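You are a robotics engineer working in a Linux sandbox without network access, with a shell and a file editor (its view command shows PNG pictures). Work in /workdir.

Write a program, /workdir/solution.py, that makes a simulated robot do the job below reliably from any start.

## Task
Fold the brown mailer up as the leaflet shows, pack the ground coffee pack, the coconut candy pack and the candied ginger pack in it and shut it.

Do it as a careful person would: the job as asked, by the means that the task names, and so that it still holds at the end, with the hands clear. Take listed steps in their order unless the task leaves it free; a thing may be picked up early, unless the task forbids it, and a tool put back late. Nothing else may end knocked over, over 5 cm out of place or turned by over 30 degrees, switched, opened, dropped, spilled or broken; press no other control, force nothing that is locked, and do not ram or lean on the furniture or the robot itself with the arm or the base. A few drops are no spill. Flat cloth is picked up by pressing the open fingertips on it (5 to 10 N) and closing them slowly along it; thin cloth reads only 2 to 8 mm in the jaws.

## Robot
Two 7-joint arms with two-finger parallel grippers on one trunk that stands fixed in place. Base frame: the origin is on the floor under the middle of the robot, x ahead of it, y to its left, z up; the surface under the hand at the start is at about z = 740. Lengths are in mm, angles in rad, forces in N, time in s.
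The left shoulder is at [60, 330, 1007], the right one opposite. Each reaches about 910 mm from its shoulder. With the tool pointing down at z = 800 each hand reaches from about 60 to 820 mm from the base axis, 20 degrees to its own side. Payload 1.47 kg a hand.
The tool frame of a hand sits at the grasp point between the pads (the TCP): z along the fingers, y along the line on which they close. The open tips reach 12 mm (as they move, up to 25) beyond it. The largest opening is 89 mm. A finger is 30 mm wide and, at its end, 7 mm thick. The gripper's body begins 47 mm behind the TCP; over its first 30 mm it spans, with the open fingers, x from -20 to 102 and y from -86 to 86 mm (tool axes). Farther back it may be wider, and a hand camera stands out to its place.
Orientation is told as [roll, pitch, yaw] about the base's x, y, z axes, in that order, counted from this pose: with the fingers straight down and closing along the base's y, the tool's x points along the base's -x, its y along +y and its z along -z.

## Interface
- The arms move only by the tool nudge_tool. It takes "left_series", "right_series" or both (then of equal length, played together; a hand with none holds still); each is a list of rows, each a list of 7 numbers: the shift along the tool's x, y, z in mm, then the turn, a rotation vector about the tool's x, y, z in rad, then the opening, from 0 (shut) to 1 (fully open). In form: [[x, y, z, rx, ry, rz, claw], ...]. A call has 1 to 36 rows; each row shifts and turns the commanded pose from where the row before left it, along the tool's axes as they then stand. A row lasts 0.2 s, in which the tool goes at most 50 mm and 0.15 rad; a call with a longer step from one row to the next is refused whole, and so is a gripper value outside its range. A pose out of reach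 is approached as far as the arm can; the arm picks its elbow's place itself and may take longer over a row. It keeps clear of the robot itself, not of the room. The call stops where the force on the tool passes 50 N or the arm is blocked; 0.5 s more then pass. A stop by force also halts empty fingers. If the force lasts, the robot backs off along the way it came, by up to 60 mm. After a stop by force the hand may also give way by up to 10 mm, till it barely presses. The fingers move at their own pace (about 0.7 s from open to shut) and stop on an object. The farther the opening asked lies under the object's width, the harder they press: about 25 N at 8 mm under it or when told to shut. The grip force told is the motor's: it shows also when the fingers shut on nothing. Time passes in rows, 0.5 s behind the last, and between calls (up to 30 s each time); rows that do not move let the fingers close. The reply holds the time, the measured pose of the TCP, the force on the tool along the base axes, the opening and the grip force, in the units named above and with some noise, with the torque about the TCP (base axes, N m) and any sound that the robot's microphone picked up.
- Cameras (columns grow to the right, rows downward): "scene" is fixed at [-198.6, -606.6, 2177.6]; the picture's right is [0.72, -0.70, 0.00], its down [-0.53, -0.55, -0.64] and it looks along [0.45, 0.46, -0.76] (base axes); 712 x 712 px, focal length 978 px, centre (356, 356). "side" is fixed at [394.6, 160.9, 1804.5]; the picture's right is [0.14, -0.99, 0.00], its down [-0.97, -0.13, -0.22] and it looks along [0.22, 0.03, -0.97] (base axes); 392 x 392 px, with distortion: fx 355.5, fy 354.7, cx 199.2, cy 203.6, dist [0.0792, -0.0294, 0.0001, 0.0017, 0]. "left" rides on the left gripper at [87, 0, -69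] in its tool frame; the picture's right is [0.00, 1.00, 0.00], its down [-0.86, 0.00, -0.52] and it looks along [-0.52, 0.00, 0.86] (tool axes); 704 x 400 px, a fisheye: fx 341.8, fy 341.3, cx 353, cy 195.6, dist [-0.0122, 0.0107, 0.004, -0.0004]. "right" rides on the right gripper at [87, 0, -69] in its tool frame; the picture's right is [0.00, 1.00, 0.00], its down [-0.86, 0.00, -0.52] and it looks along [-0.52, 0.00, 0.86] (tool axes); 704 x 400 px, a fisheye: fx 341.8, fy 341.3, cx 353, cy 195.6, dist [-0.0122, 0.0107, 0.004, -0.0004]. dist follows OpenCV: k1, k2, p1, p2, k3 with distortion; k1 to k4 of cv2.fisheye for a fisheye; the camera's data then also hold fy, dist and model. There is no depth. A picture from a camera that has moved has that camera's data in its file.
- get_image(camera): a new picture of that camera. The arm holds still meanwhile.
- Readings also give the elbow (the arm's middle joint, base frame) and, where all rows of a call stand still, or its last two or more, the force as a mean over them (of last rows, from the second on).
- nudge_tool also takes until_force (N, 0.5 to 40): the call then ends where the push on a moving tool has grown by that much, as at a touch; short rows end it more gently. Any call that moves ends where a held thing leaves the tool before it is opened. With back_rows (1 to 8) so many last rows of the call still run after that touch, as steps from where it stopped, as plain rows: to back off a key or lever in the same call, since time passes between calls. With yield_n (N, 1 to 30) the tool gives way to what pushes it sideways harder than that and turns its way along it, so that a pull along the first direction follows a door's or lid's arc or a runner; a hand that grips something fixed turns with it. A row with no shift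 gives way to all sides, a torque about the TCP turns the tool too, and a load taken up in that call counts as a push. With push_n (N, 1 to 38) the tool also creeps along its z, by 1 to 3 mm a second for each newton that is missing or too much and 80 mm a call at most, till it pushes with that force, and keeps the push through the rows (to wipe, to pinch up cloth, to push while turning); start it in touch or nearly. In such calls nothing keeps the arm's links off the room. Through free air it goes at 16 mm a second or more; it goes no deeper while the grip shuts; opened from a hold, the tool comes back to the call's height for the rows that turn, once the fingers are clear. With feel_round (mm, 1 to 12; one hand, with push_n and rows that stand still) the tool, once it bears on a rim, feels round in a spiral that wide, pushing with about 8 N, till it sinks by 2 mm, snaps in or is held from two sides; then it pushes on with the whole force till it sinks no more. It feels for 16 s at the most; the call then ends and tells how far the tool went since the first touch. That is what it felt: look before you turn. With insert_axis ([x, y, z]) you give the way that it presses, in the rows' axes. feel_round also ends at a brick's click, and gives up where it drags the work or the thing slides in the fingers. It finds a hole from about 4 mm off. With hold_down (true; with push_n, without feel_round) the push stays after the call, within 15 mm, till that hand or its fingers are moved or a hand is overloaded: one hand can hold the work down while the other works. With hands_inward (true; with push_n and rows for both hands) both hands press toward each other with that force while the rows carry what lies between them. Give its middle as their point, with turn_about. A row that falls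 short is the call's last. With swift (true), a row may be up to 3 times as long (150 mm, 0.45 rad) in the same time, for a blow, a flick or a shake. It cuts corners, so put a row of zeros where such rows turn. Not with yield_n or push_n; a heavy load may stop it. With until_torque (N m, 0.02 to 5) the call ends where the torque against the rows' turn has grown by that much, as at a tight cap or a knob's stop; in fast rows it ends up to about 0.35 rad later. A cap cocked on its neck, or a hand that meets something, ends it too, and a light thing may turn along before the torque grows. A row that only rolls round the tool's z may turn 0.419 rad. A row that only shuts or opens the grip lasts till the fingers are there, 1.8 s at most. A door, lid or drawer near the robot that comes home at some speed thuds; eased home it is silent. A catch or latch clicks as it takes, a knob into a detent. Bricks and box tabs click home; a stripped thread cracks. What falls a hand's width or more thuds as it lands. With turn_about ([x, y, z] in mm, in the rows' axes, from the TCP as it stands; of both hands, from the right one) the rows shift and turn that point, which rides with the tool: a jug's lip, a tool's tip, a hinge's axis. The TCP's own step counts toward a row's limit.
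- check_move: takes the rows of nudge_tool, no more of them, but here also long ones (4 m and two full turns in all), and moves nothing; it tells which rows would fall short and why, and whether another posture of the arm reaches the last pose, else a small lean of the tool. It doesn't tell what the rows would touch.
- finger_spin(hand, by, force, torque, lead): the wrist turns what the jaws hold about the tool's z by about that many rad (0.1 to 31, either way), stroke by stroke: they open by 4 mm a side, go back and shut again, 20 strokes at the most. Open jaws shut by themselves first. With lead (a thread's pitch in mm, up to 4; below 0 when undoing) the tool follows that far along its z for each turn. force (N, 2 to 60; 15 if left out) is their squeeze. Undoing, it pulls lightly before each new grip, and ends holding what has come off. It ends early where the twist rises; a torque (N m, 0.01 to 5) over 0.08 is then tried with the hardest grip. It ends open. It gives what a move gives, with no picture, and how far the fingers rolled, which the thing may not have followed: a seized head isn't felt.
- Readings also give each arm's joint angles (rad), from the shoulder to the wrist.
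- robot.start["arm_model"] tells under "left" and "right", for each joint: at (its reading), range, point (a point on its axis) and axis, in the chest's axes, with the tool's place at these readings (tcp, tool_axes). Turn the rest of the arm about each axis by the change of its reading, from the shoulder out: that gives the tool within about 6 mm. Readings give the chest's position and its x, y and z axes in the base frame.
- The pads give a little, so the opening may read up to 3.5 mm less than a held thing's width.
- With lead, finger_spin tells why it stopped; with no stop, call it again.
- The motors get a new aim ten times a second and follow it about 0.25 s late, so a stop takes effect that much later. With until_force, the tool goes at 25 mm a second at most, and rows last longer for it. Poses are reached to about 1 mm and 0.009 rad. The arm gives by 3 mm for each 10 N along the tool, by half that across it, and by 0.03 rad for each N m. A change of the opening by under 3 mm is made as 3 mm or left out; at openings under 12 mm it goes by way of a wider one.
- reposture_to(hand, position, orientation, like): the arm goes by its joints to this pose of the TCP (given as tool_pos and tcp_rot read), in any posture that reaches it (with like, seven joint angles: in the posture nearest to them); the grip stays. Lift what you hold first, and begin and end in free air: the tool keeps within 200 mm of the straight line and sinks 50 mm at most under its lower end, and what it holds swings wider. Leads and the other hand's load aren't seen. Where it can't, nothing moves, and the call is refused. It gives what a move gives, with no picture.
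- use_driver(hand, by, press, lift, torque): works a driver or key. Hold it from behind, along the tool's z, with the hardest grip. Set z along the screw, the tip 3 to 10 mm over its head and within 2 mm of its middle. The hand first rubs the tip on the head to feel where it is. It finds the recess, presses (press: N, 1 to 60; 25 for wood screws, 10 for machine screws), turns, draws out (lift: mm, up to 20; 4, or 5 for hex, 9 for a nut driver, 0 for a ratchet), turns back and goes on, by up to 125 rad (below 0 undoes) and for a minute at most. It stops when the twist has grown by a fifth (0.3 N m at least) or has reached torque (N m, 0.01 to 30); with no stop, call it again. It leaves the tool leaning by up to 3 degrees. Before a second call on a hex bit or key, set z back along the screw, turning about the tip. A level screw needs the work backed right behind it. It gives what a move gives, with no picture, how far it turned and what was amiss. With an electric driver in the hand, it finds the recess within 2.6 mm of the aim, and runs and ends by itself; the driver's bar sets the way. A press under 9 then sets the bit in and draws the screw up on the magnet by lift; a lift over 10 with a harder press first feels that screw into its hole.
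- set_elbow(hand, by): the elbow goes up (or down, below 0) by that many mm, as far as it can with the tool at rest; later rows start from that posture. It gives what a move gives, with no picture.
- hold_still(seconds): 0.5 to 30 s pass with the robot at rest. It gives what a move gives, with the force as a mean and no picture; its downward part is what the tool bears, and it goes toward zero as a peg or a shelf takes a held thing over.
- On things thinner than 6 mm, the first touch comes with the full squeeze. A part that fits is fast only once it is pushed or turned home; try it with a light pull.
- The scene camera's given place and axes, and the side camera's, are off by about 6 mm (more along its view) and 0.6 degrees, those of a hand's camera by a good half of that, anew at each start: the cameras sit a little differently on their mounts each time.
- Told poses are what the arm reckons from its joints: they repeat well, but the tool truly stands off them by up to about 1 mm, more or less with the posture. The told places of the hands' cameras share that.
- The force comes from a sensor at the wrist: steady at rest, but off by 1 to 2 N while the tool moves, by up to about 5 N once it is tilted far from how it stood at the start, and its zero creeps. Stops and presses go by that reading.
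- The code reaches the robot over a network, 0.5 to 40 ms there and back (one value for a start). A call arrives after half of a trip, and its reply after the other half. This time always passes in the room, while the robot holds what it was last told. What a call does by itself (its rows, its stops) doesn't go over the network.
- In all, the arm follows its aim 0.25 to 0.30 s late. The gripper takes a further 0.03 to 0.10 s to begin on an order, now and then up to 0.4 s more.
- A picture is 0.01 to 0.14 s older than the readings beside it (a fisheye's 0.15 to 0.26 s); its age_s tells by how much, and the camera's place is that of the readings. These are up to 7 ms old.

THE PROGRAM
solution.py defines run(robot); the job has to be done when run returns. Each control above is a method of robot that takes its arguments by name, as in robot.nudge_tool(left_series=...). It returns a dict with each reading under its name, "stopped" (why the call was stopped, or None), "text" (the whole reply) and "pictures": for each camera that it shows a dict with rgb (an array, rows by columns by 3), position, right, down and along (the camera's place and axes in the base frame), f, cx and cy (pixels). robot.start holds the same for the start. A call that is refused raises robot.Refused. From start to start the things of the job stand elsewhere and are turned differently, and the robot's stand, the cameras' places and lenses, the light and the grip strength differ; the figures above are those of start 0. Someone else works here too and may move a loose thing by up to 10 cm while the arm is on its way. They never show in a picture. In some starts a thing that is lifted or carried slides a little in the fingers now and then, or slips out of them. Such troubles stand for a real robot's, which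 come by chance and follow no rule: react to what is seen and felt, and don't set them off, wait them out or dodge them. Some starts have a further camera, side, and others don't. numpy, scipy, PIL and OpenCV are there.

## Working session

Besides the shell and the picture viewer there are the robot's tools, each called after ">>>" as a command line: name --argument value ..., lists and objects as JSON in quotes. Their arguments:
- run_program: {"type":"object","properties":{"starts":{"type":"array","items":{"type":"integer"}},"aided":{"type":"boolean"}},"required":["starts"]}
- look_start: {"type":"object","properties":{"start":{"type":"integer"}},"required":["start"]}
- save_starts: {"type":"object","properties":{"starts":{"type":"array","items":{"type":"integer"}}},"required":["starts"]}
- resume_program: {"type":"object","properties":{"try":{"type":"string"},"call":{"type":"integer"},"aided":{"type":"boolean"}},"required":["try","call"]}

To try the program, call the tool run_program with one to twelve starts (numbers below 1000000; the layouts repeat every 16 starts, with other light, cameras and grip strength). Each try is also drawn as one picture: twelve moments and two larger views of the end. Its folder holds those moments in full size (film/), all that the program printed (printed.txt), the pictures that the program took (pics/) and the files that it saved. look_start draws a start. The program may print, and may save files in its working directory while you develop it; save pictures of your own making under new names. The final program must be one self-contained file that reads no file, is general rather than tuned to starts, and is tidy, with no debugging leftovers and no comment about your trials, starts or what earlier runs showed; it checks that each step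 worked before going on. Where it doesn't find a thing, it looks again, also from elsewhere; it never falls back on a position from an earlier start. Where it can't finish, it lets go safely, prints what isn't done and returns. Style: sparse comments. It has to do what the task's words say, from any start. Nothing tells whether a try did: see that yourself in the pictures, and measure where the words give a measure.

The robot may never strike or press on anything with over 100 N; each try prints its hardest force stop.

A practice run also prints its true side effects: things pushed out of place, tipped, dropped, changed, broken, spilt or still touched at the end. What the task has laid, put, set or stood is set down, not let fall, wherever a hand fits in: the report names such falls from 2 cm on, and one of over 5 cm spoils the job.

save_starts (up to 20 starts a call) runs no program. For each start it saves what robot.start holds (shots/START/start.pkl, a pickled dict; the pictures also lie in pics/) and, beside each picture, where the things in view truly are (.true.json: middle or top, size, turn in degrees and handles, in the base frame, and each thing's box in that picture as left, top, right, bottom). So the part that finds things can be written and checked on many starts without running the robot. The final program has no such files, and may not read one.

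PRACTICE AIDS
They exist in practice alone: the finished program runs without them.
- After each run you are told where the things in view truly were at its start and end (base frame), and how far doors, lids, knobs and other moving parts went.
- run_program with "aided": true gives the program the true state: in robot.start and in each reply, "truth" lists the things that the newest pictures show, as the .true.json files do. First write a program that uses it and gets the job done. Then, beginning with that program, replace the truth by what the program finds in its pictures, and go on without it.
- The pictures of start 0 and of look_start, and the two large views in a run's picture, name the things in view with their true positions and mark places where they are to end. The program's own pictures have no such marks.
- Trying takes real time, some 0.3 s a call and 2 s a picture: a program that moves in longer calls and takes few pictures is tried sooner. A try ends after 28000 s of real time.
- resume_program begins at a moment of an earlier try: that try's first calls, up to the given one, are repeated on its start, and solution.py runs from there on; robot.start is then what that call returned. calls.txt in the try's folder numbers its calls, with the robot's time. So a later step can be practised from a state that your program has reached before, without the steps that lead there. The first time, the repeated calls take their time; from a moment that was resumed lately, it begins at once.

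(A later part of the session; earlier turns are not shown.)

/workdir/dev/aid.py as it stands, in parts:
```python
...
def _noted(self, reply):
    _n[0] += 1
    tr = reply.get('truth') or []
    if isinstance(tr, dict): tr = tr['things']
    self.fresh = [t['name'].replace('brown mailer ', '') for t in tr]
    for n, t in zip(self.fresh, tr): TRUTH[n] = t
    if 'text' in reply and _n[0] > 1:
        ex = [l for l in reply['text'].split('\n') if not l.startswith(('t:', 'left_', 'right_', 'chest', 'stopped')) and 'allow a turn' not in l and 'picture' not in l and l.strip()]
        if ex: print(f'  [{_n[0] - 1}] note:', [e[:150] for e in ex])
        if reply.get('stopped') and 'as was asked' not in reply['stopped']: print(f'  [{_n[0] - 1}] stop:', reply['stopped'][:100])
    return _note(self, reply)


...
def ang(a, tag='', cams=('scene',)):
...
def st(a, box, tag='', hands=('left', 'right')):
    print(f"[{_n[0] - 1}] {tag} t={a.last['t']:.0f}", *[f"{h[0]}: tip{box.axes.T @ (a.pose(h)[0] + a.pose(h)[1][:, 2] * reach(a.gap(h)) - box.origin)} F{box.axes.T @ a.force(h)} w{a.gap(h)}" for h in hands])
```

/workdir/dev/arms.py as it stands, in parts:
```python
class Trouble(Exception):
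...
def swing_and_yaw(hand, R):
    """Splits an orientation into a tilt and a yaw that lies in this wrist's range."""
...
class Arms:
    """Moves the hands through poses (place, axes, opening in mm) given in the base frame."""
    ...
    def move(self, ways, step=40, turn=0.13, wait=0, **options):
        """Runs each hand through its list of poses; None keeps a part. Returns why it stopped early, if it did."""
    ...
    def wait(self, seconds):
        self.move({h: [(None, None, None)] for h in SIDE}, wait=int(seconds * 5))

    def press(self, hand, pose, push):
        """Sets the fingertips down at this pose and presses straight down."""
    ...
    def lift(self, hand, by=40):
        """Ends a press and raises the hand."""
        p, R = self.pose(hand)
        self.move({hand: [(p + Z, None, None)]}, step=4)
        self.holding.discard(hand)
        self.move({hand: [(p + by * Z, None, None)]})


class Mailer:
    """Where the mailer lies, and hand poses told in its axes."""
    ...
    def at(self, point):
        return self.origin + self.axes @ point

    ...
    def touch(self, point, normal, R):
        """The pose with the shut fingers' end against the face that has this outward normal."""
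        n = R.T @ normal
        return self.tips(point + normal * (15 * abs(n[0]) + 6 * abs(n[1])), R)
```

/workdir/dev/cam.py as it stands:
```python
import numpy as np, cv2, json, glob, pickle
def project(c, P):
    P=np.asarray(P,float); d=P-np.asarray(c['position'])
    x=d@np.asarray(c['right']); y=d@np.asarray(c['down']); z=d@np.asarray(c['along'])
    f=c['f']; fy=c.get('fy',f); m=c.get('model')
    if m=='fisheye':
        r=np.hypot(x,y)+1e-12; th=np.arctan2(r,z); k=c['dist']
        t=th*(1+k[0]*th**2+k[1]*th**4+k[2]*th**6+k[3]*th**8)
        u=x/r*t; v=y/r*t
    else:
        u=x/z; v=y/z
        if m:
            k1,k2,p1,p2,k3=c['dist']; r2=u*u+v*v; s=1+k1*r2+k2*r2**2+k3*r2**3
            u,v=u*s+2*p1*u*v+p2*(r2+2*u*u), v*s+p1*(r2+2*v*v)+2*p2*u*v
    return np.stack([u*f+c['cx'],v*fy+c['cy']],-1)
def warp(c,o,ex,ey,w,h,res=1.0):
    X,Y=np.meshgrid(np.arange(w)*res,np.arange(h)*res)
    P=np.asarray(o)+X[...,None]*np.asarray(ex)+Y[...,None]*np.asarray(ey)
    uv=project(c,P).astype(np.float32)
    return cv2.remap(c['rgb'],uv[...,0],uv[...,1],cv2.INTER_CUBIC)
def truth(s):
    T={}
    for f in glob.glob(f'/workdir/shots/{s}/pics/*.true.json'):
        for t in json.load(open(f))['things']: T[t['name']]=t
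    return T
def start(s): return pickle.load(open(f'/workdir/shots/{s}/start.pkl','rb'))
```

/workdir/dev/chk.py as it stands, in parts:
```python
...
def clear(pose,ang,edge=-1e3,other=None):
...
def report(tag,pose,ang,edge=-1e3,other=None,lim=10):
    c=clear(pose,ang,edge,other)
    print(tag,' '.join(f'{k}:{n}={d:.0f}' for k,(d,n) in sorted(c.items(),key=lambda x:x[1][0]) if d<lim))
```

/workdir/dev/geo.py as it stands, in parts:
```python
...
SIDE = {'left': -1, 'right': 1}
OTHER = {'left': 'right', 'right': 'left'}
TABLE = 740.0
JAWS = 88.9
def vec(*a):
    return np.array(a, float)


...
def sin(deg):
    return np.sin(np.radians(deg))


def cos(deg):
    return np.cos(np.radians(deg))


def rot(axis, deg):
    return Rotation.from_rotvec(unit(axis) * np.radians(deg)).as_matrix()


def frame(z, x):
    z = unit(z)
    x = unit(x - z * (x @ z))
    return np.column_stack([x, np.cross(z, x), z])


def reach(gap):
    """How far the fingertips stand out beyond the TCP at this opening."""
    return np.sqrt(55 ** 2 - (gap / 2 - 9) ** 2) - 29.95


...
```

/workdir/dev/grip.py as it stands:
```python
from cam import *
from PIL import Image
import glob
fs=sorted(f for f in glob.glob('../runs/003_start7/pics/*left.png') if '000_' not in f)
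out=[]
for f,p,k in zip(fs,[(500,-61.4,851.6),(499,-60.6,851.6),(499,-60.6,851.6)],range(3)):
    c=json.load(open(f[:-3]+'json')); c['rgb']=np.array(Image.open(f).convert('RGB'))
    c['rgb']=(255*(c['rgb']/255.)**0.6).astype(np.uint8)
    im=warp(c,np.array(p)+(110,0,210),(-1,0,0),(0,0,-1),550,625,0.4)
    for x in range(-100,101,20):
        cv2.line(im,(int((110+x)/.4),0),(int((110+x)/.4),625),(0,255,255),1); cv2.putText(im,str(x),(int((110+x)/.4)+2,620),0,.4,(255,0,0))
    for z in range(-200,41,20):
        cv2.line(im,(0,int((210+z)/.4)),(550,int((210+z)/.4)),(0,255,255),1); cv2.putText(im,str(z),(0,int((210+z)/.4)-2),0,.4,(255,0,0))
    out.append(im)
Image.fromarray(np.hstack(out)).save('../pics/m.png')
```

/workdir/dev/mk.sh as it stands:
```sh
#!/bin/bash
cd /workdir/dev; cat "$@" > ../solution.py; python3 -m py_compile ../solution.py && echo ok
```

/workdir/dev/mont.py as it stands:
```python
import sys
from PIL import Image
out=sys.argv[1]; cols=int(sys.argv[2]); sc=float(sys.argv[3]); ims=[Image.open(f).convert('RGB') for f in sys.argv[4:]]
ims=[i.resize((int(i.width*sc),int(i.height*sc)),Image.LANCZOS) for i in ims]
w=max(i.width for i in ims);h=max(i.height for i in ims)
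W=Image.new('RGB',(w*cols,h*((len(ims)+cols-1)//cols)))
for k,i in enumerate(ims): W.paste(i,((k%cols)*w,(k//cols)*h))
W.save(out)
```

>>> run_program --starts '[7]' --aided true

```text
start 7: the program ran to its end; ended at 59 s after 52 calls; force stops 0; side effects: none; picture: runs/016_start7/film.png
truly, at the start (base frame, mm): brown mailer middle [572.0, 72.0, 741.0], turned -87.0 degrees; ground coffee pack middle [580.0, 370.0, 751.0], turned 35.0 degrees; brown mailer inside top [576.0, 72.0, 743.0], turned -87.0 degrees; coconut candy pack middle [694.0, -144.0, 751.0], turned -159.0 degrees; candied ginger pack middle [524.0, -211.0, 751.0], turned 161.0 degrees; brown mailer left inner wall middle [564.0, 261.0, 741.0], turned to 0.0 degrees (shut 90.0, open 0.0); brown mailer left wall top middle [565.0, 232.0, 741.0], turned to -0.0 degrees (shut 90.0, open 0.0); brown mailer left back ear middle [644.0, 198.0, 741.0], turned to 0.0 degrees (shut 90.0, open 0.0); brown mailer left outer wall middle [567.0, 202.0, 741.0], turned to -0.0 degrees (shut 90.0, open 0.0); brown mailer left lid wing middle [722.0, 190.0, 741.0], turned to 0.0 degrees (shut 90.0, open 0.0); brown mailer left front ear middle [490.0, 191.0, 741.0], turned to -0.0 degrees (shut 90.0, open 0.0); brown mailer back wall middle [650.0, 76.0, 741.0], turned to -0.0 degrees (shut 90.0, open 0.0); brown mailer lid middle [727.0, 79.0, 741.0], turned to -0.0 degrees (shut 90.0, open 0.0); brown mailer front wall middle [495.0, 69.0, 741.0], turned to 0.0 degrees (shut 90.0, open 0.0); brown mailer right front ear middle [501.0, -53.0, 741.0], turned to -0.0 degrees (shut 90.0, open 0.0); brown mailer tuck flap middle [799.0, 82.0, 741.0], turned to -0.0 degrees (shut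 90.0, open 0.0)
truly, at the end (base frame, mm): brown mailer middle [497.0, 75.0, 742.0], turned -108.0 degrees; ground coffee pack middle [580.0, 370.0, 751.0], turned 35.0 degrees; brown mailer inside top [500.0, 74.0, 743.0], turned -108.0 degrees; coconut candy pack middle [711.0, -143.0, 751.0], turned -180.0 degrees; candied ginger pack middle [524.0, -211.0, 751.0], turned 161.0 degrees; brown mailer left outer wall middle [536.0, 199.0, 741.0], turned to -0.0 degrees (shut 90.0, open 0.0); brown mailer left wall top middle [545.0, 228.0, 742.0], turned to 0.1 degrees (shut 90.0, open 0.0); brown mailer left front ear middle [460.0, 215.0, 742.0], turned to -0.0 degrees (shut 90.0, open 0.0); brown mailer left inner wall middle [553.0, 255.0, 742.0], turned to 0.0 degrees (shut 90.0, open 0.0); brown mailer left back ear middle [606.0, 169.0, 742.0], turned to 0.0 degrees (shut 90.0, open 0.0); brown mailer front wall middle [422.0, 99.0, 742.0], turned to 0.0 degrees (shut 90.0, open 0.0); brown mailer back wall middle [571.0, 52.0, 741.0], turned to -0.0 degrees (shut 90.0, open 0.0); brown mailer left lid wing middle [678.0, 134.0, 742.0], turned to 0.0 degrees (shut 90.0, open 0.0); brown mailer lid middle [644.0, 29.0, 741.0], turned to 0.0 degrees (shut 90.0, open 0.0); brown mailer right outer wall middle [457.0, -49.0, 742.0], turned to 0.0 degrees (shut 90.0, open 0.0); brown mailer right front ear middle [387.0, -18.0, 742.0], turned to 0.0 degrees (shut 90.0, open 0.0)
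truly, parts that move: brown mailer left inner wall turns from 90 (shut) to 0 (open) degrees: 0 at the start, 0 to 0 on the way, 0 at the end; brown mailer left wall top turns from 90 (shut) to 0 (open) degrees: -0 at the start, -0 to 0.1 on the way, 0.1 at the end; brown mailer left back ear turns from 90 (shut) to 0 (open) degrees: 0 at the start, 0 to 0 on the way, 0 at the end; brown mailer left outer wall turns from 90 (shut) to 0 (open) degrees: -0 at the start, -0 to -0 on the way, -0 at the end; brown mailer left lid wing turns from 90 (shut) to 0 (open) degrees: 0 at the start, 0 to 0 on the way, 0 at the end; brown mailer left front ear turns from 90 (shut) to 0 (open) degrees: -0 at the start, -0 to -0 on the way, -0 at the end; brown mailer back wall turns from 90 (shut) to 0 (open) degrees: -0 at the start, -0 to -0 on the way, -0 at the end; brown mailer lid turns from 90 (shut) to 0 (open) degrees: -0 at the start, -0 to -0 on the way, 0 at the end
  [1] note: ['taken']
[1] start 572 72 741 -87 0
[8] press t=14 l: tip[-103.2   -0.5    2.7] F[-1.  -1.5  8.7] w89.2
[9] drag t=15 l: tip[-104.9  -28.3    2.4] F[-0.5  2.6  6.7] w90.0
  [12] note: ['taken']
[12] 10 0 (-30, 0) 554 72 742 -86 0
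[18] press t=23 l: tip[-102.4    0.     2.6] F[ 0.6 -1.4  8.5] w89.2
[19] drag t=25 l: tip[-103.2    1.     2.6] F[0.4 0.9 7. ] w89.6
  [22] note: ['taken']
[22] 10 30 (0, 0) 578 78 742 -72 0
[28] press t=33 l: tip[-102.5    0.2    2.7] F[-2.9 -2.1 18.8] w89.2
[29] drag t=36 l: tip[-102.6    1.5    1.9] F[-0.7  0.5 13.6] w90.9
  [30] stop: stopped in row 3 (left hand): the held thing left the tool; the commanded pose is now the measured o
  [33] note: ['taken']
[33] 20 -30 (0, 0) 533 74 742 -99 0
[38] press t=44 l: tip[-103.2   -0.     2.6] F[ 0.2 -0.7  4.9] w89.2
[39] drag t=46 l: tip[-103.1    0.2    2.6] F[ 0.1 -0.9  5.4] w88.8
  [42] note: ['taken']
[42] 5 30 (0, 0) 559 73 741 -84 0
[48] press t=55 l: tip[-102.9    0.1    2.7] F[-0.3 -0.4  8.4] w89.2
[49] drag t=58 l: tip[-106.4  -27.3    2.4] F[-0.5  2.6  6.7] w89.6
  [52] note: ['taken']
[52] 10 -30 (-30, 0) 497 75 742 -108 0
```

```bash
cd /workdir/dev; python3 grip.py
```

```text
(no output)
```

View /workdir/pics/m.png

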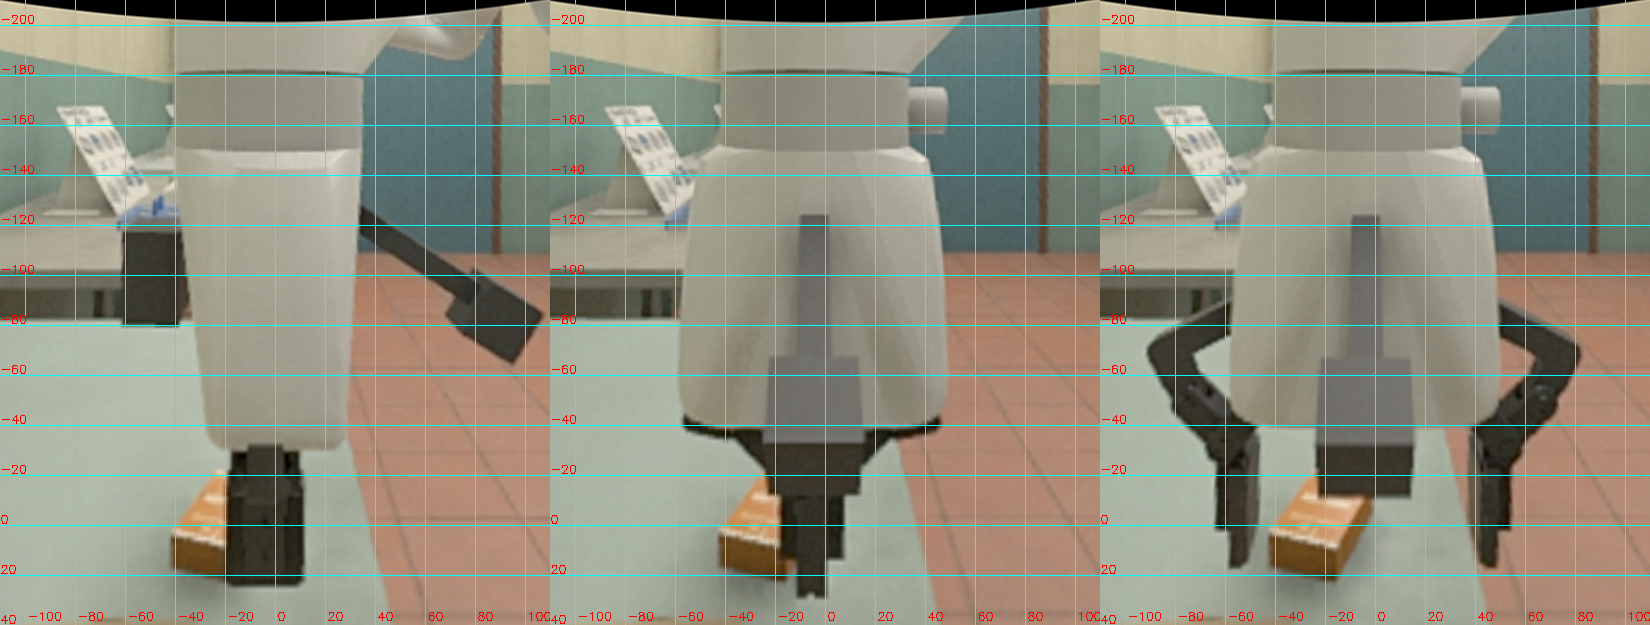

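```bash
cd /workdir/dev; cat > t1.py <<'EOF'
from chk import *
def tips(pt,R,g=0): return (pt-R[:,2]*reach(g),R,g)
def onfloor(u,v,R,g=0):
    low=15*abs(R[2,0])+(g/2+6)*abs(R[2,1]); return tips(vec(u,v,3+low),R,g)
best=[]
for u in (-85,-95):
  for v in (-30,-22,-15):
    for p in (55,62,68):
      for az in (-15,0,15):
        z=rot(Z,az)@vec(sin(p),0,-cos(p)); R=frame(z,Z)
        P=onfloor(u,v,R); worst=(1e3,)
        for a in (100,120,135,145):
            c=clear(P,{'front':87,'back':a,'lid':4})
            worst=min(worst,min((d,k,n,a) for k,(d,n) in c.items() if not(k.startswith('tip') and n in('base','TABLE','left outer')) and not (k.startswith('rib') and n in('base','TABLE','left outer'))))
        best.append((round(worst[0],1),u,v,p,az,*worst[1:]))
for b in sorted(best)[::-1][:8]: print(b)
EOF
python3 t1.py
```

```text
(np.float64(-1.3), -95, -30, 68, 0, 'rib-', 'left wing', 145)
(np.float64(-3.0), -95, -22, 68, 0, 'rib-', 'left wing', 145)
(np.float64(-4.0), -95, -30, 68, 15, 'rib+', 'left front ear', 100)
(np.float64(-4.5), -95, -15, 68, 0, 'rib-', 'left wing', 145)
(np.float64(-4.5), -95, -22, 68, 15, 'body', 'left wing', 145)
(np.float64(-4.9), -95, -30, 62, 0, 'rib-', 'left wing', 145)
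(np.float64(-5.0), -95, -30, 68, -15, 'body', 'left back ear', 120)
(np.float64(-5.8), -95, -30, 62, 15, 'body', 'left wing', 145)
```

```bash
cd /workdir; cat > dev/s1.py <<'EOF'


WEIGHT_CENTRE = vec(0, 55, 0)


def wrap(deg):
    return (deg + 180) % 360 - 180


def stretch(hand, p, R):
    """Distance from the shoulder to the wrist; the arm gives out at about 640."""
    w = p - 247 * R[:, 2] - vec(60, -330 * SIDE[hand], 1007)
    along = w @ R[:, 2]
    return np.hypot(np.linalg.norm(w - along * R[:, 2]) - 76, along)


def home(hand):
    return vec(370, -340 * SIDE[hand], 1020), None, None


def raised(pose, by):
    return pose[0] + by * Z, pose[1], pose[2]


def best_stroke(box, shift, turn, edge):
    """A hand, its pressing pose and its end pose, to drag the flat blank part of the way."""
    options = []
    whole = min(1, 90 / max(np.linalg.norm(shift), 1), 45 / max(abs(turn), 1))
    for part in whole * vec(1, 0.7, 0.4):
        for site in (vec(-103, 0, 3), vec(103, 0, 3), vec(-92, 154, 3), vec(92, 154, 3)):
            arm = box.axes @ (site - WEIGHT_CENTRE)
            way = (part * shift + rot(Z, part * turn) @ arm - arm) / 0.68
            for hand in SIDE:
                for x in (X, -X):
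                    p, R, gap = box.tips(site, frame(-Z, x), JAWS)
                    twist = part * turn / 0.6
                    yaw = -SIDE[hand] * swing_and_yaw(hand, R)[1]
                    far = max(stretch(hand, p, R), stretch(hand, p + way, R))
                    if (far < 620 and min(p[0], p[0] + 0.8 * way[0]) > edge + 25
                            and all(0 < y < 290 for y in (yaw, yaw - SIDE[hand] * twist))):
                        options.append((100 * part / whole - far / 10 - abs(yaw - 130) / 20, hand, (p, R, gap),
                                        (p + way, rot(Z, twist) @ R, gap)))
    if not options:
        raise Trouble('the blank lies out of reach')
    return max(options, key=lambda o: o[0])[1:]


def slide_to_edge(a, look, edge):
    for _ in range(14):
        box = look()
        turn = wrap(-90 - box.yaw)
        shift = vec(edge + 108, 0, TABLE) - box.at(WEIGHT_CENTRE)
        if abs(turn) < 4 and abs(box.origin[0] - edge - 53) < 7 and abs(shift[1]) < 40:
            return box
        shift[1] -= np.clip(shift[1], -25, 25)
        hand, start, end = best_stroke(box, shift, turn, edge)
        a.move({hand: [raised(start, 110), raised(start, 20)], OTHER[hand]: [home(OTHER[hand])]})
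        a.press(hand, start, 10)
        sunk = a.aim[hand][0] - start[0]
        a.move({hand: [(end[0] + sunk, *end[1:])]}, step=12, turn=0.08)
        a.lift(hand, 110)
    raise Trouble('the blank could not be brought to the edge')


HOLD_MIDDLE = frame(vec(sin(20), 0, -cos(20)), -X)


def hold(a, hand, box, u, v, R, gap=0, push=25, over=60):
    low = 15 * abs(R[2, 0]) + (gap / 2 + 6) * abs(R[2, 1])
    pose = box.tips(vec(u, v, 3 + low), R, gap)
    a.move({hand: [raised(pose, over), raised(pose, 15)]})
    a.press(hand, pose, push)


def flank(box, point, R, depth):
    """The pose with the shut fingers' upper flank, that far from their end, at this point."""
    side = R[:, 0] * np.sign(R[2, 0])
    return box.tips(point - 15 * side + depth * R[:, 2], R)


def from_front(pitch):
    return frame(vec(0, sin(pitch), -cos(pitch)), -Y)


def crease_back(a, box):
    def under(angle):
        return flank(box, vec(35, 52 - 157 * cos(angle) - 1.5 * sin(angle), 157 * sin(angle)), from_front(30), 18)

    hold(a, 'left', box, -15, 78, HOLD_MIDDLE)
    below = flank(box, vec(35, -108, -5), from_front(30), 18)
    aside = flank(box, vec(35, -130, -5), from_front(30), 18)
    a.move({'right': [raised(aside, 150), aside]})
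    a.move({'right': [below] + [under(t) for t in range(0, 61, 5)]}, step=10, wait=10); st(a, box, 'B top'); ang(a)
    a.move({'right': [under(t) for t in range(55, -1, -5)] + [below, aside]}, step=15)
    a.lift('left')


def fold_front(a, box, most=146):
    def arc(angle):
        along, normal = vec(0, -cos(angle), sin(angle)), vec(0, -sin(angle), -cos(angle))
        hinge = vec(35, -52, 1.5) + 1.5 * normal
        if angle < 60:
            return flank(box, hinge + 53 * along, from_front(30), 18)
        return box.touch(hinge + 38 * along, normal, from_front(30))

    hold(a, 'left', box, -15, 10, HOLD_MIDDLE, over=40)
    aside = flank(box, vec(35, -130, -5), from_front(30), 18)
    a.move({'right': [aside, flank(box, vec(35, -108, -5), from_front(30), 18)]})
    a.move({'right': [arc(t) for t in [*range(0, 141, 10), most]]}, step=6); st(a, box, 'C top')
    a.wait(7); st(a, box, 'C held'); ang(a)
    a.move({'right': [arc(t) for t in range(130, 59, -10)]}, step=8)
EOF
cat > dev/e9.py <<'EOF'


def run(robot):
    a = Arms(robot); edge = 450
    box = slide_to_edge(a, lambda: ang(a, 'drag'), edge)
    a.move({'left': [raised(box.tips(vec(-15, 78, 0), HOLD_MIDDLE), 120)], 'right': [box.tips(vec(60, -150, 150), from_front(30))]})
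    crease_back(a, box); box = ang(a, 'B done')
    fold_front(a, box); box = ang(a, 'C done')
    a.move({'right': [box.tips(vec(200, -130, 120), from_front(30))]})
    a.lift('left', 80); ang(a, 'end')
EOF
dev/mk.sh geo.py arms.py aid.py s1.py e9.py; sed -i "s/and 'picture' not in l and l.strip()/and 'picture' not in l and l.strip() not in ('', 'taken')/" dev/aid.py; dev/mk.sh geo.py arms.py aid.py s1.py e9.py
```

```text
ok
ok
```

>>> run_program --starts '[7]' --aided true

```text
start 7: the program ran to its end; ended at 81 s after 50 calls; force stops 0; side effects: none; picture: runs/017_start7/film.png
truly, at the start (base frame, mm): brown mailer middle [572.0, 72.0, 741.0], turned -87.0 degrees; ground coffee pack middle [580.0, 370.0, 751.0], turned 35.0 degrees; brown mailer inside top [576.0, 72.0, 743.0], turned -87.0 degrees; coconut candy pack middle [694.0, -144.0, 751.0], turned -159.0 degrees; candied ginger pack middle [524.0, -211.0, 751.0], turned 161.0 degrees; brown mailer left inner wall middle [564.0, 261.0, 741.0], turned to 0.0 degrees (shut 90.0, open 0.0); brown mailer left wall top middle [565.0, 232.0, 741.0], turned to -0.0 degrees (shut 90.0, open 0.0); brown mailer left back ear middle [644.0, 198.0, 741.0], turned to 0.0 degrees (shut 90.0, open 0.0); brown mailer left outer wall middle [567.0, 202.0, 741.0], turned to -0.0 degrees (shut 90.0, open 0.0); brown mailer left lid wing middle [722.0, 190.0, 741.0], turned to 0.0 degrees (shut 90.0, open 0.0); brown mailer left front ear middle [490.0, 191.0, 741.0], turned to -0.0 degrees (shut 90.0, open 0.0); brown mailer back wall middle [650.0, 76.0, 741.0], turned to -0.0 degrees (shut 90.0, open 0.0); brown mailer lid middle [727.0, 79.0, 741.0], turned to -0.0 degrees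 (shut 90.0, open 0.0); brown mailer front wall middle [495.0, 69.0, 741.0], turned to 0.0 degrees (shut 90.0, open 0.0); brown mailer right front ear middle [501.0, -53.0, 741.0], turned to -0.0 degrees (shut 90.0, open 0.0); brown mailer tuck flap middle [799.0, 82.0, 741.0], turned to -0.0 degrees (shut 90.0, open 0.0)
truly, at the end (base frame, mm): brown mailer middle [515.0, 23.0, 763.0], turned -86.0 degrees; ground coffee pack middle [580.0, 370.0, 751.0], turned 35.0 degrees; brown mailer inside top [519.0, 24.0, 763.0], turned -86.0 degrees; coconut candy pack middle [693.0, -146.0, 751.0], turned -158.0 degrees; candied ginger pack middle [520.0, -232.0, 751.0], turned -180.0 degrees; brown mailer front wall middle [476.0, 21.0, 810.0], turned to 83.5 degrees (shut 90.0, open 0.0); brown mailer left front ear middle [468.0, 143.0, 809.0], turned to -1.1 degrees (shut 90.0, open 0.0); brown mailer back wall middle [588.0, 28.0, 742.0], turned to 24.6 degrees (shut 90.0, open 0.0); brown mailer left outer wall middle [507.0, 153.0, 764.0], turned to 0.1 degrees (shut 90.0, open 0.0); brown mailer right front ear middle [483.0, -101.0, 809.0], turned to -1.1 degrees (shut 90.0, open 0.0); brown mailer left back ear middle [579.0, 150.0, 742.0], turned to 0.0 degrees (shut 90.0, open 0.0); brown mailer left wall top middle [505.0, 183.0, 764.0], turned to 0.0 degrees (shut 90.0, open 0.0); brown mailer right outer wall middle [523.0, -106.0, 764.0], turned to 0.2 degrees (shut 90.0, open 0.0); brown mailer lid middle [664.0, 33.0, 742.0], turned to 0.0 degrees (shut 90.0, open 0.0); brown mailer left inner wall middle [503.0, 212.0, 764.0], turned to 0.0 degrees (shut 90.0, open 0.0); brown mailer right inner wall middle [527.0, -165.0, 764.0], turned to 0.1 degrees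 (shut 90.0, open 0.0)
truly, parts that move: brown mailer left inner wall turns from 90 (shut) to 0 (open) degrees: 0 at the start, 0 to 0 on the way, 0 at the end; brown mailer left wall top turns from 90 (shut) to 0 (open) degrees: -0 at the start, -0 to -0 on the way, 0 at the end; brown mailer left back ear turns from 90 (shut) to 0 (open) degrees: 0 at the start, 0 to 0 on the way, 0 at the end; brown mailer left outer wall turns from 90 (shut) to 0 (open) degrees: -0 at the start, -0 to 1.9 on the way, 0.1 at the end; brown mailer left lid wing turns from 90 (shut) to 0 (open) degrees: 0 at the start, 0 to 0.1 on the way, 0.1 at the end; brown mailer left front ear turns from 90 (shut) to 0 (open) degrees: -0 at the start, -14.9 to -0 on the way, -1.1 at the end; brown mailer back wall turns from 90 (shut) to 0 (open) degrees: -0 at the start, -0 to 57.8 on the way, 24.6 at the end; brown mailer lid turns from 90 (shut) to 0 (open) degrees: -0 at the start, -0.1 to 0.5 on the way, 0 at the end
[1] drag 572 72 741 -87 0
[10] drag 520 20 742 -85 0
[19] drag 506 24 742 -89 0
[29] B top t=44 l: tip[-14.5  78.1   7.3] F[-0.3 -2.7 21.1] w0.0 r: tip[ 35.  -32.5 113.2] F[ 0.4 -1.6 -0.5] w0.0
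[30]  531 24 786 -89 58 bw=58 fw=5 low=1 row=1
[34] B done 511 24 765 -89 27 bw=26 fw=1 low=1
[42] C top t=65 l: tip[-14.4  13.7   7.2] F[ 1.   1.9 18.7] w0.0 r: tip[ 34.1 -26.8  27. ] F[ 2.2 -8.   5.9] w0.0
[43] C held t=73 l: tip[-14.5  13.8   7.2] F[ 1.1  1.8 18.7] w0.0 r: tip[ 34.2 -25.7  26. ] F[ 1.2 -5.9  3.9] w0.0
[44]  510 23 741 -87 0 bw=24 fw=142 lfe=-15 rfe=-15
[46] C done 510 23 741 -87 0 bw=24 fw=84 lfe=-1 rfe=-1
[50] end 515 23 763 -86 25 bw=25 fw=84 lfe=-1 rfe=-1
```

```bash
cd /workdir; cat > dev/s2.py <<'EOF'


def leaning(side=0, front=0, camera=-Y):
    """Tool axes with the hand leaning out to the box's right and to its front by these angles."""
    return frame(vec(-np.tan(np.radians(side)), np.tan(np.radians(front)), -1), camera)


def behind_back(box, angle):
    u, r, roll = (np.interp(angle, (15, 45, 100, 112, 120, 128, 135), values) for values in (
        (125, 118, 112, 100, 60, 0, -20), (118, 118, 115, 110, 90, 50, 38), (50, 50, 50, 40, 15, 0, 0)))
    R = leaning(side=roll, camera=Y)
    along, normal = vec(0, cos(angle), sin(angle)), vec(0, sin(angle), -cos(angle))
    past_wing = max(0, R[:, 2] @ normal) * (140 - u) / sin(50)
    return box.touch(vec(u, 52, 1.5) + r * along + (1.5 + past_wing) * normal, normal, R)


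def round_back_ear(box, s, angle):
    side, front, z = (np.interp(angle, (0, 50, 90, 130), values) for values in (
        (50, 48, 25, 5), (0, 8, 18, 18), (14, 16, 20, 22)))
    along, normal = vec(s * cos(angle), -sin(angle), 0), vec(s * sin(angle), cos(angle), 0)
    return box.touch(vec(s * 100, 52, z) + 33 * along + 1.5 * normal, normal, leaning(s * side, front))


def round_front_ear(box, s, angle):
    along, normal = vec(s * cos(angle), sin(angle), 0), vec(s * sin(angle), -cos(angle), 0)
    return box.touch(vec(s * 100, -52, 14) + 33 * along + 1.5 * normal, normal, leaning())


def grip_front(a, hand, box, u):
    R = leaning(camera=SIDE[hand] * X)
    pose = box.tips(vec(u, -53, 20), R, 3)
    a.move({hand: [(pose[0] + 70 * Z, pose[1], 34), (*pose[:2], 34)]}, step=25)
    a.move({hand: [(None, None, 0)]}, wait=2)
    a.holding.add(hand)
    a.move({hand: [(pose[0] - 1.5 * Z, None, None)]})


def let_go(a, hand):
    a.move({hand: [(a.pose(hand)[0], None, 30)]}, wait=2)
    a.holding.discard(hand)
    a.move({hand: [raised(a.aim[hand], 80)]})


def fold_back(a, box, most=146):
    first = behind_back(box, 15)
    aside = first[0] + box.axes @ vec(45, 0, 0), *first[1:]
    a.move({'right': [raised(aside, 100), aside]})
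    a.move({'right': [behind_back(box, t) for t in range(15, 100, 10)]}, step=12); st(a, box, 'D 95'); ang(a)
    a.move({'right': [behind_back(box, t) for t in [*range(100, 141, 4), most]]}, step=8); st(a, box, 'D top')
    a.wait(7); st(a, box, 'D held'); ang(a)
    last = behind_back(box, 70)
    a.move({'right': [behind_back(box, t) for t in [*range(140, 99, -4), 90, 80, 70]] + [(last[0] + box.axes @ vec(70, 0, 0), *last[1:])]}, step=12)


def fold_ears(a, hand, box, most=135):
    s = SIDE[hand]
    first = round_back_ear(box, s, -25)
    aside = first[0] + box.axes @ vec(s * 50, 0, 0), *first[1:]
    a.move({hand: [raised(aside, 100), aside]})
    a.move({hand: [round_back_ear(box, s, t) for t in [*range(-25, most, 10), most]]}, step=8, wait=10); st(a, box, 'back ear'); ang(a)
    a.move({hand: [round_back_ear(box, s, t) for t in range(most, 55, -10)] + [box.tips(vec(s * 150, 0, 80), leaning(s * 20))]}, step=12)
    first = round_front_ear(box, s, -25)
    a.move({hand: [raised(first, 66), first]})
    a.move({hand: [round_front_ear(box, s, t) for t in [*range(-25, most, 10), most]]}, step=8, wait=10); st(a, box, 'front ear'); ang(a)
    a.move({hand: [round_front_ear(box, s, t) for t in range(most, 55, -10)] + [box.tips(vec(s * 160, -30, 90), leaning())]}, step=12)
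EOF
cd dev; cat > t2.py <<'EOF'
exec(''.join(open(f).read() for f in ('geo.py','arms.py','s1.py','s2.py')))
from chk import report
import geo
box=Mailer(0,0,0); box.origin=vec(0,0,0)
H=leaning(-20,0,Y); H=frame(vec(sin(20),0,-cos(20)),-X)
hold_=box.tips(vec(-185,0,8),H,76)
for t in (15,25,45,70,90,100,108,112,116,120,124,128,135,146): report(f'D{t}',behind_back(box,t),{'front':86,'back':max(t,25)},other=hold_)
report('holder',hold_,{'front':86,'back':146}); report('holder',hold_,{'front':86,'back':110})
G=box.tips(vec(-60,-53,20),leaning(camera=-X),3)
for t in (-25,0,25,45,65,90,110,135,145): report(f'BE{t}',round_back_ear(box,1,t),{'front':90,'back':87,'right back ear':max(t,0)},other=G)
for t in (-25,0,45,90,135): report(f'FE{t}',round_front_ear(box,1,t),{'front':90,'back':87,'right back ear':85,'right front ear':max(t,0)},other=G)
EOF
python3 t2.py
```

```text
D15 tip+:TABLE=6 rib-:right wing=7
D25 rib-:right wing=-7 rib+:right wing=3 tip-:right wing=4 tip+:right wing=8
D45 rib-:right wing=-5 rib+:right wing=3 tip-:right wing=6 tip+:right wing=9
D70 rib-:right wing=0 rib+:right wing=2 tip-:right wing=4 tip+:right wing=5
D90 rib+:right wing=-0 tip-:right wing=-0 rib-:right wing=-0 tip+:right wing=-0
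D100 tip+:right wing=0 tip-:right wing=1 rib+:right wing=1 rib-:right wing=3
D108 tip+:right wing=1 tip-:right wing=2 rib+:right wing=2 rib-:right wing=5
D112 tip+:right wing=0 tip-:right wing=2 rib+:right wing=3 rib-:right wing=6
D116 tip+:lid=0 tip-:lid=2 rib+:right wing=5 rib-:lid=8
D120 tip+:lid=0 tip-:lid=1 rib+:lid=7 rib-:lid=9
D124 tip+:lid=0 tip-:lid=1 rib+:lid=9 rib-:lid=9
D128 tip+:lid=1 tip-:lid=1 rib+:lid=10 rib-:lid=10
D135 tip+:back=0 tip-:back=0
D146 tip+:back=1 tip-:back=1
holder tip+:left inner=-0 tip-:left inner=-0
holder tip+:left inner=-0 tip-:left inner=-0
BE-25 body:right wing=1 knk+:right wing=9 tip-:TABLE=9
BE0 rib+:right back ear=-2 tip+:right back ear=-1 rib-:right back ear=-1 tip-:right back ear=-1
BE25 tip+:right back ear=-0 tip-:right back ear=1 rib+:right back ear=2 rib-:right back ear=5
BE45 tip+:right back ear=0 tip-:right back ear=3 rib+:right back ear=4 body:right wing=9
BE65 tip+:right back ear=1 rib+:right back ear=3 tip-:right back ear=4 body:right wing=9
BE90 tip+:right back ear=0 rib+:right back ear=2 tip-:right back ear=5
BE110 rib+:right back ear=1 tip+:right back ear=1 tip-:right back ear=6
BE135 tip+:right back ear=1 rib+:right back ear=2 tip-:right back ear=5
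BE145 tip+:right back ear=2 rib+:right back ear=4 tip-:right back ear=5 rib-:right back ear=10
FE-25 
FE0 rib+:right front ear=-0 rib-:right front ear=-0 tip+:right front ear=0 tip-:right front ear=0
FE45 rib+:right front ear=-3 tip+:right front ear=0 rib-:right front ear=4 tip-:right front ear=4
FE90 rib+:right front ear=-6 tip+:right front ear=0 tip-:right front ear=6 rib-:right front ear=6
FE135 rib+:right front ear=-3 tip+:right front ear=1 rib-:right front ear=4 tip-:right front ear=4
```

```bash
cd /workdir; python3 - <<'EOF'
s=open('dev/s2.py').read()
s=s.replace("""    side, front, z = (np.interp(angle, (0, 50, 90, 130), values) for values in (
        (50, 48, 25, 5), (0, 8, 18, 18), (14, 16, 20, 22)))""","""    side, front, z, r = (np.interp(angle, (0, 50, 90, 130), values) for values in (
        (50, 48, 25, 5), (0, 12, 20, 18), (14, 16, 20, 22), (40, 37, 33, 33)))""").replace("vec(s * 100, 52, z) + 33 * along","vec(s * 100, 52, z) + r * along").replace("round_back_ear(box, s, -25)","round_back_ear(box, s, -18)").replace("[round_back_ear(box, s, t) for t in [*range(-25, most, 10), most]]","[round_back_ear(box, s, t) for t in [*range(-15, most, 10), most]]")
open('dev/s2.py','w').write(s)
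EOF
cat > dev/e10.py <<'EOF'


def run(robot):
    a = Arms(robot); edge = 450
    box = Mailer(510, 23, -87)
    hold(a, 'left', box, -185, 0, HOLD_MIDDLE, 76, 30, over=100); box = ang(a, 'held')
    a.move({'right': [box.tips(vec(220, -50, 150), leaning(30, 0, Y))]})
    fold_back(a, box); box = ang(a, 'D done')
    a.lift('left', 110); box = ang(a, 'free')
    a.move({'right': [box.tips(vec(240, 20, 130), leaning(30))], 'left': [box.tips(vec(-100, -55, 110), leaning(camera=-X), 34)]})
    grip_front(a, 'left', box, -60); st(a, box, 'grip'); box = ang(a, 'gripped')
    fold_ears(a, 'right', box); ang(a, 'right ears', ('scene', 'right'))
    let_go(a, 'left')
    a.move({'left': [box.tips(vec(-220, -30, 130), leaning(-30))]}); box = ang(a, 'free')
    a.move({'right': [box.tips(vec(100, -55, 110), leaning(camera=X), 34)]})
    grip_front(a, 'right', box, 60); st(a, box, 'grip'); box = ang(a, 'gripped')
    fold_ears(a, 'left', box); ang(a, 'left ears', ('scene', 'left'))
    let_go(a, 'right'); ang(a, 'end')
EOF
dev/mk.sh geo.py arms.py aid.py s1.py s2.py e10.py
```

```text
ok
```

>>> resume_program --try "017_start7" --call 50 --aided true

```text
start 7: the program ran to its end; ended at 219 s after 61 calls; force stops 0; side effects: none; picture: runs/018_start7/film.png
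truly, at the start (base frame, mm): brown mailer middle [572.0, 72.0, 741.0], turned -87.0 degrees; ground coffee pack middle [580.0, 370.0, 751.0], turned 35.0 degrees; brown mailer inside top [576.0, 72.0, 743.0], turned -87.0 degrees; coconut candy pack middle [694.0, -144.0, 751.0], turned -159.0 degrees; candied ginger pack middle [524.0, -211.0, 751.0], turned 161.0 degrees; brown mailer left inner wall middle [564.0, 261.0, 741.0], turned to 0.0 degrees (shut 90.0, open 0.0); brown mailer left wall top middle [565.0, 232.0, 741.0], turned to -0.0 degrees (shut 90.0, open 0.0); brown mailer left back ear middle [644.0, 198.0, 741.0], turned to 0.0 degrees (shut 90.0, open 0.0); brown mailer left outer wall middle [567.0, 202.0, 741.0], turned to -0.0 degrees (shut 90.0, open 0.0); brown mailer left lid wing middle [722.0, 190.0, 741.0], turned to 0.0 degrees (shut 90.0, open 0.0); brown mailer left front ear middle [490.0, 191.0, 741.0], turned to -0.0 degrees (shut 90.0, open 0.0); brown mailer back wall middle [650.0, 76.0, 741.0], turned to -0.0 degrees (shut 90.0, open 0.0); brown mailer lid middle [727.0, 79.0, 741.0], turned to -0.0 degrees (shut 90.0, open 0.0); brown mailer front wall middle [495.0, 69.0, 741.0], turned to 0.0 degrees (shut 90.0, open 0.0); brown mailer right front ear middle [501.0, -53.0, 741.0], turned to -0.0 degrees (shut 90.0, open 0.0); brown mailer tuck flap middle [799.0, 82.0, 741.0], turned to -0.0 degrees (shut 90.0, open 0.0)
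truly, at the end (base frame, mm): brown mailer middle [510.0, 22.0, 750.0], turned -88.0 degrees; ground coffee pack middle [580.0, 370.0, 751.0], turned 35.0 degrees; brown mailer inside top [514.0, 22.0, 750.0], turned -88.0 degrees; coconut candy pack middle [690.0, -100.0, 751.0], turned -158.0 degrees; candied ginger pack middle [508.0, -260.0, 751.0], turned 178.0 degrees; brown mailer left front ear middle [464.0, 141.0, 783.0], turned to 22.2 degrees (shut 90.0, open 0.0); brown mailer front wall middle [460.0, 20.0, 784.0], turned to 82.3 degrees (shut 90.0, open 0.0); brown mailer right front ear middle [465.0, -102.0, 783.0], turned to 1.2 degrees (shut 90.0, open 0.0); brown mailer left wall top middle [505.0, 181.0, 750.0], turned to 1.2 degrees (shut 90.0, open 0.0); brown mailer left inner wall middle [504.0, 210.0, 752.0], turned to 1.2 degrees (shut 90.0, open 0.0); brown mailer left outer wall middle [506.0, 152.0, 750.0], turned to 0.6 degrees (shut 90.0, open 0.0); brown mailer right outer wall middle [515.0, -108.0, 750.0], turned to 1.0 degrees (shut 90.0, open 0.0); brown mailer left back ear middle [581.0, 146.0, 747.0], turned to -1.3 degrees (shut 90.0, open 0.0); brown mailer right wall top middle [516.0, -138.0, 751.0], turned to 0.5 degrees (shut 90.0, open 0.0); brown mailer right inner wall middle [517.0, -167.0, 751.0], turned to -0.5 degrees (shut 90.0, open 0.0); brown mailer back wall middle [587.0, 24.0, 748.0], turned to 22.7 degrees (shut 90.0, open 0.0)
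truly, parts that move: brown mailer left inner wall turns from 90 (shut) to 0 (open) degrees: 0 at the start, -0.4 to 1.2 on the way, 1.2 at the end; brown mailer left wall top turns from 90 (shut) to 0 (open) degrees: -0 at the start, -0.5 to 4.6 on the way, 1.2 at the end; brown mailer left back ear turns from 90 (shut) to 0 (open) degrees: 0 at the start, -1.3 to 0.9 on the way, -1.3 at the end; brown mailer left outer wall turns from 90 (shut) to 0 (open) degrees: -0 at the start, -0 to 2.9 on the way, 0.6 at the end; brown mailer left lid wing turns from 90 (shut) to 0 (open) degrees: 0 at the start, 0 to 0.1 on the way, 0.1 at the end; brown mailer left front ear turns from 90 (shut) to 0 (open) degrees: -0 at the start, -14.9 to 22.2 on the way, 22.2 at the end; brown mailer back wall turns from 90 (shut) to 0 (open) degrees: -0 at the start, -0 to 57.8 on the way, 22.7 at the end; brown mailer lid turns from 90 (shut) to 0 (open) degrees: -0 at the start, -0.3 to 0.5 on the way, -0.3 at the end
[7] held 511 24 742 -87 0 bw=24 fw=82 lfe=-1 rfe=-1
[10] D 95 t=104 l: tip[-183.7   -0.4    6.6] F[ 1.  -4.8 27.3] w78.8 r: tip[112.5  59.3 117.6] F[-0.2  0.7 -0.4] w0.0
[11]  511 23 742 -87 0 rfe=-1 rlw=1
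[12] D top t=111 l: tip[-183.7   -0.4    6.6] F[ 1.  -4.6 26.8] w78.8 r: tip[-18.9  26.6  31. ] F[-0.1  0.4 -0.4] w0.0
[13] D held t=119 l: tip[-183.7   -0.4    6.6] F[ 0.7 -4.8 27. ] w78.8 r: tip[-18.8  26.8  31.2] F[-0.1  0.3 -0.2] w0.0
[14]  511 23 742 -87 0 bw=25 fw=82
[16] D done 511 23 742 -87 0 rlw=1
  [17] stop: stopped in row 4 (left hand): the held thing left the tool; the commanded pose is now the measured o
[20] free 512 23 751 -88 11 rlw=1
[24] grip t=141 l: tip[-59.5 -52.5  19. ] F[-0.1 -0.5 -0.3] w2.8 r: tip[239.1  19.3 130.1] F[ 0.   0.7 -0.5] w0.0
[25] gripped 510 22 750 -88 9 bw=24 fw=81
[28] back ear t=152 l: tip[-60.7 -50.9  19. ] F[-0.3 -0.2 -0.2] w2.8 r: tip[88.3 17.8 21.9] F[ 0.3  0.4 -0.4] w0.0
[29]  510 22 750 -88 9 bw=24 fw=81
[32] front ear t=163 l: tip[-71.9 -48.   16.1] F[-15.7   2.    0.1] w10.8 r: tip[ 99.  -14.5  11.4] F[15.9 -1.6 -0.2] w0.0
[33]  527 52 749 -71 8 bw=24 fw=84 rfe=2
[36] right ears 511 23 765 -88 10 bw=24 fw=90 lfe=-2 low=3 lwt=5 rfe=1
[41] free 512 22 749 -88 8 fw=84 lfe=-2 liw=1 lwt=1 rfe=1
[46] grip t=191 l: tip[-219.8  -31.6  130.5] F[-0.9 -0.8 -0.1] w0.0 r: tip[ 59.3 -53.   18.8] F[0.1 0.2 0.1] w2.8
[47] gripped 510 23 748 -88 8 bw=22 fw=82 lfe=-2 liw=1 lwt=1 rfe=1
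[50] back ear t=202 l: tip[-88.   17.3  21.3] F[-0.9 -0.3 -0.4] w0.0 r: tip[ 60.7 -50.9  18.9] F[0.4 0.3 0. ] w2.8
[51]  510 23 748 -88 8 bw=22 fw=82 lbe=-1 lfe=-2 liw=1 lwt=1 rfe=1
[54] front ear t=213 l: tip[-96.6 -14.7  12.1] F[-15.9  -1.7   1.3] w0.0 r: tip[ 72.5 -48.4  15.4] F[15.2  2.1 -0.3] w11.2
[55]  529 -7 748 -106 5 bw=23 fw=86 lfe=2 liw=1 lwt=1 rfe=1
[58] left ears 510 22 749 -88 8 bw=23 fw=82 lfe=22 liw=1 lwt=1 rfe=1
[61] end 510 22 750 -88 9 bw=23 fw=82 lbe=-1 lfe=22 liw=1 lwt=1 rfe=1
```

```bash
cd /workdir; ls runs/018_start7/film runs/018_start7/pics | tr '\n' ' '; python3 dev/mont.py pics/m.png 2 1.1 runs/018_start7/pics/0{07,11}_scene.png 2>/dev/null || true
```

```text
runs/018_start7/film: 00_0s.png 01_27s.png 02_50s.png 03_79s.png 04_96s.png 05_119s.png 06_127s.png 07_151s.png 08_167s.png 09_191s.png 10_213s.png 11_219s.png  runs/018_start7/pics: 062_scene.json 062_scene.png 070_scene.json 070_scene.png 076_scene.json 076_scene.png 081_scene.json 081_scene.png 084_scene.json 084_scene.png 088_scene.json 088_scene.png 094_scene.json 094_scene.png 099_scene.json 099_scene.png 104_scene.json 104_scene.png 106_scene.json 106_scene.png 107_right.json 107_right.png 113_scene.json 113_scene.png 120_scene.json 120_scene.png 125_scene.json 125_scene.png 130_scene.json 130_scene.png 132_scene.json 132_scene.png 133_left.json 133_left.png 136_scene.json 136_scene.png 
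```

```bash
cd /workdir; python3 dev/mont.py pics/m.png 2 1.0 runs/018_start7/pics/0{62,70}_scene.png
```

```text
(no output)
```

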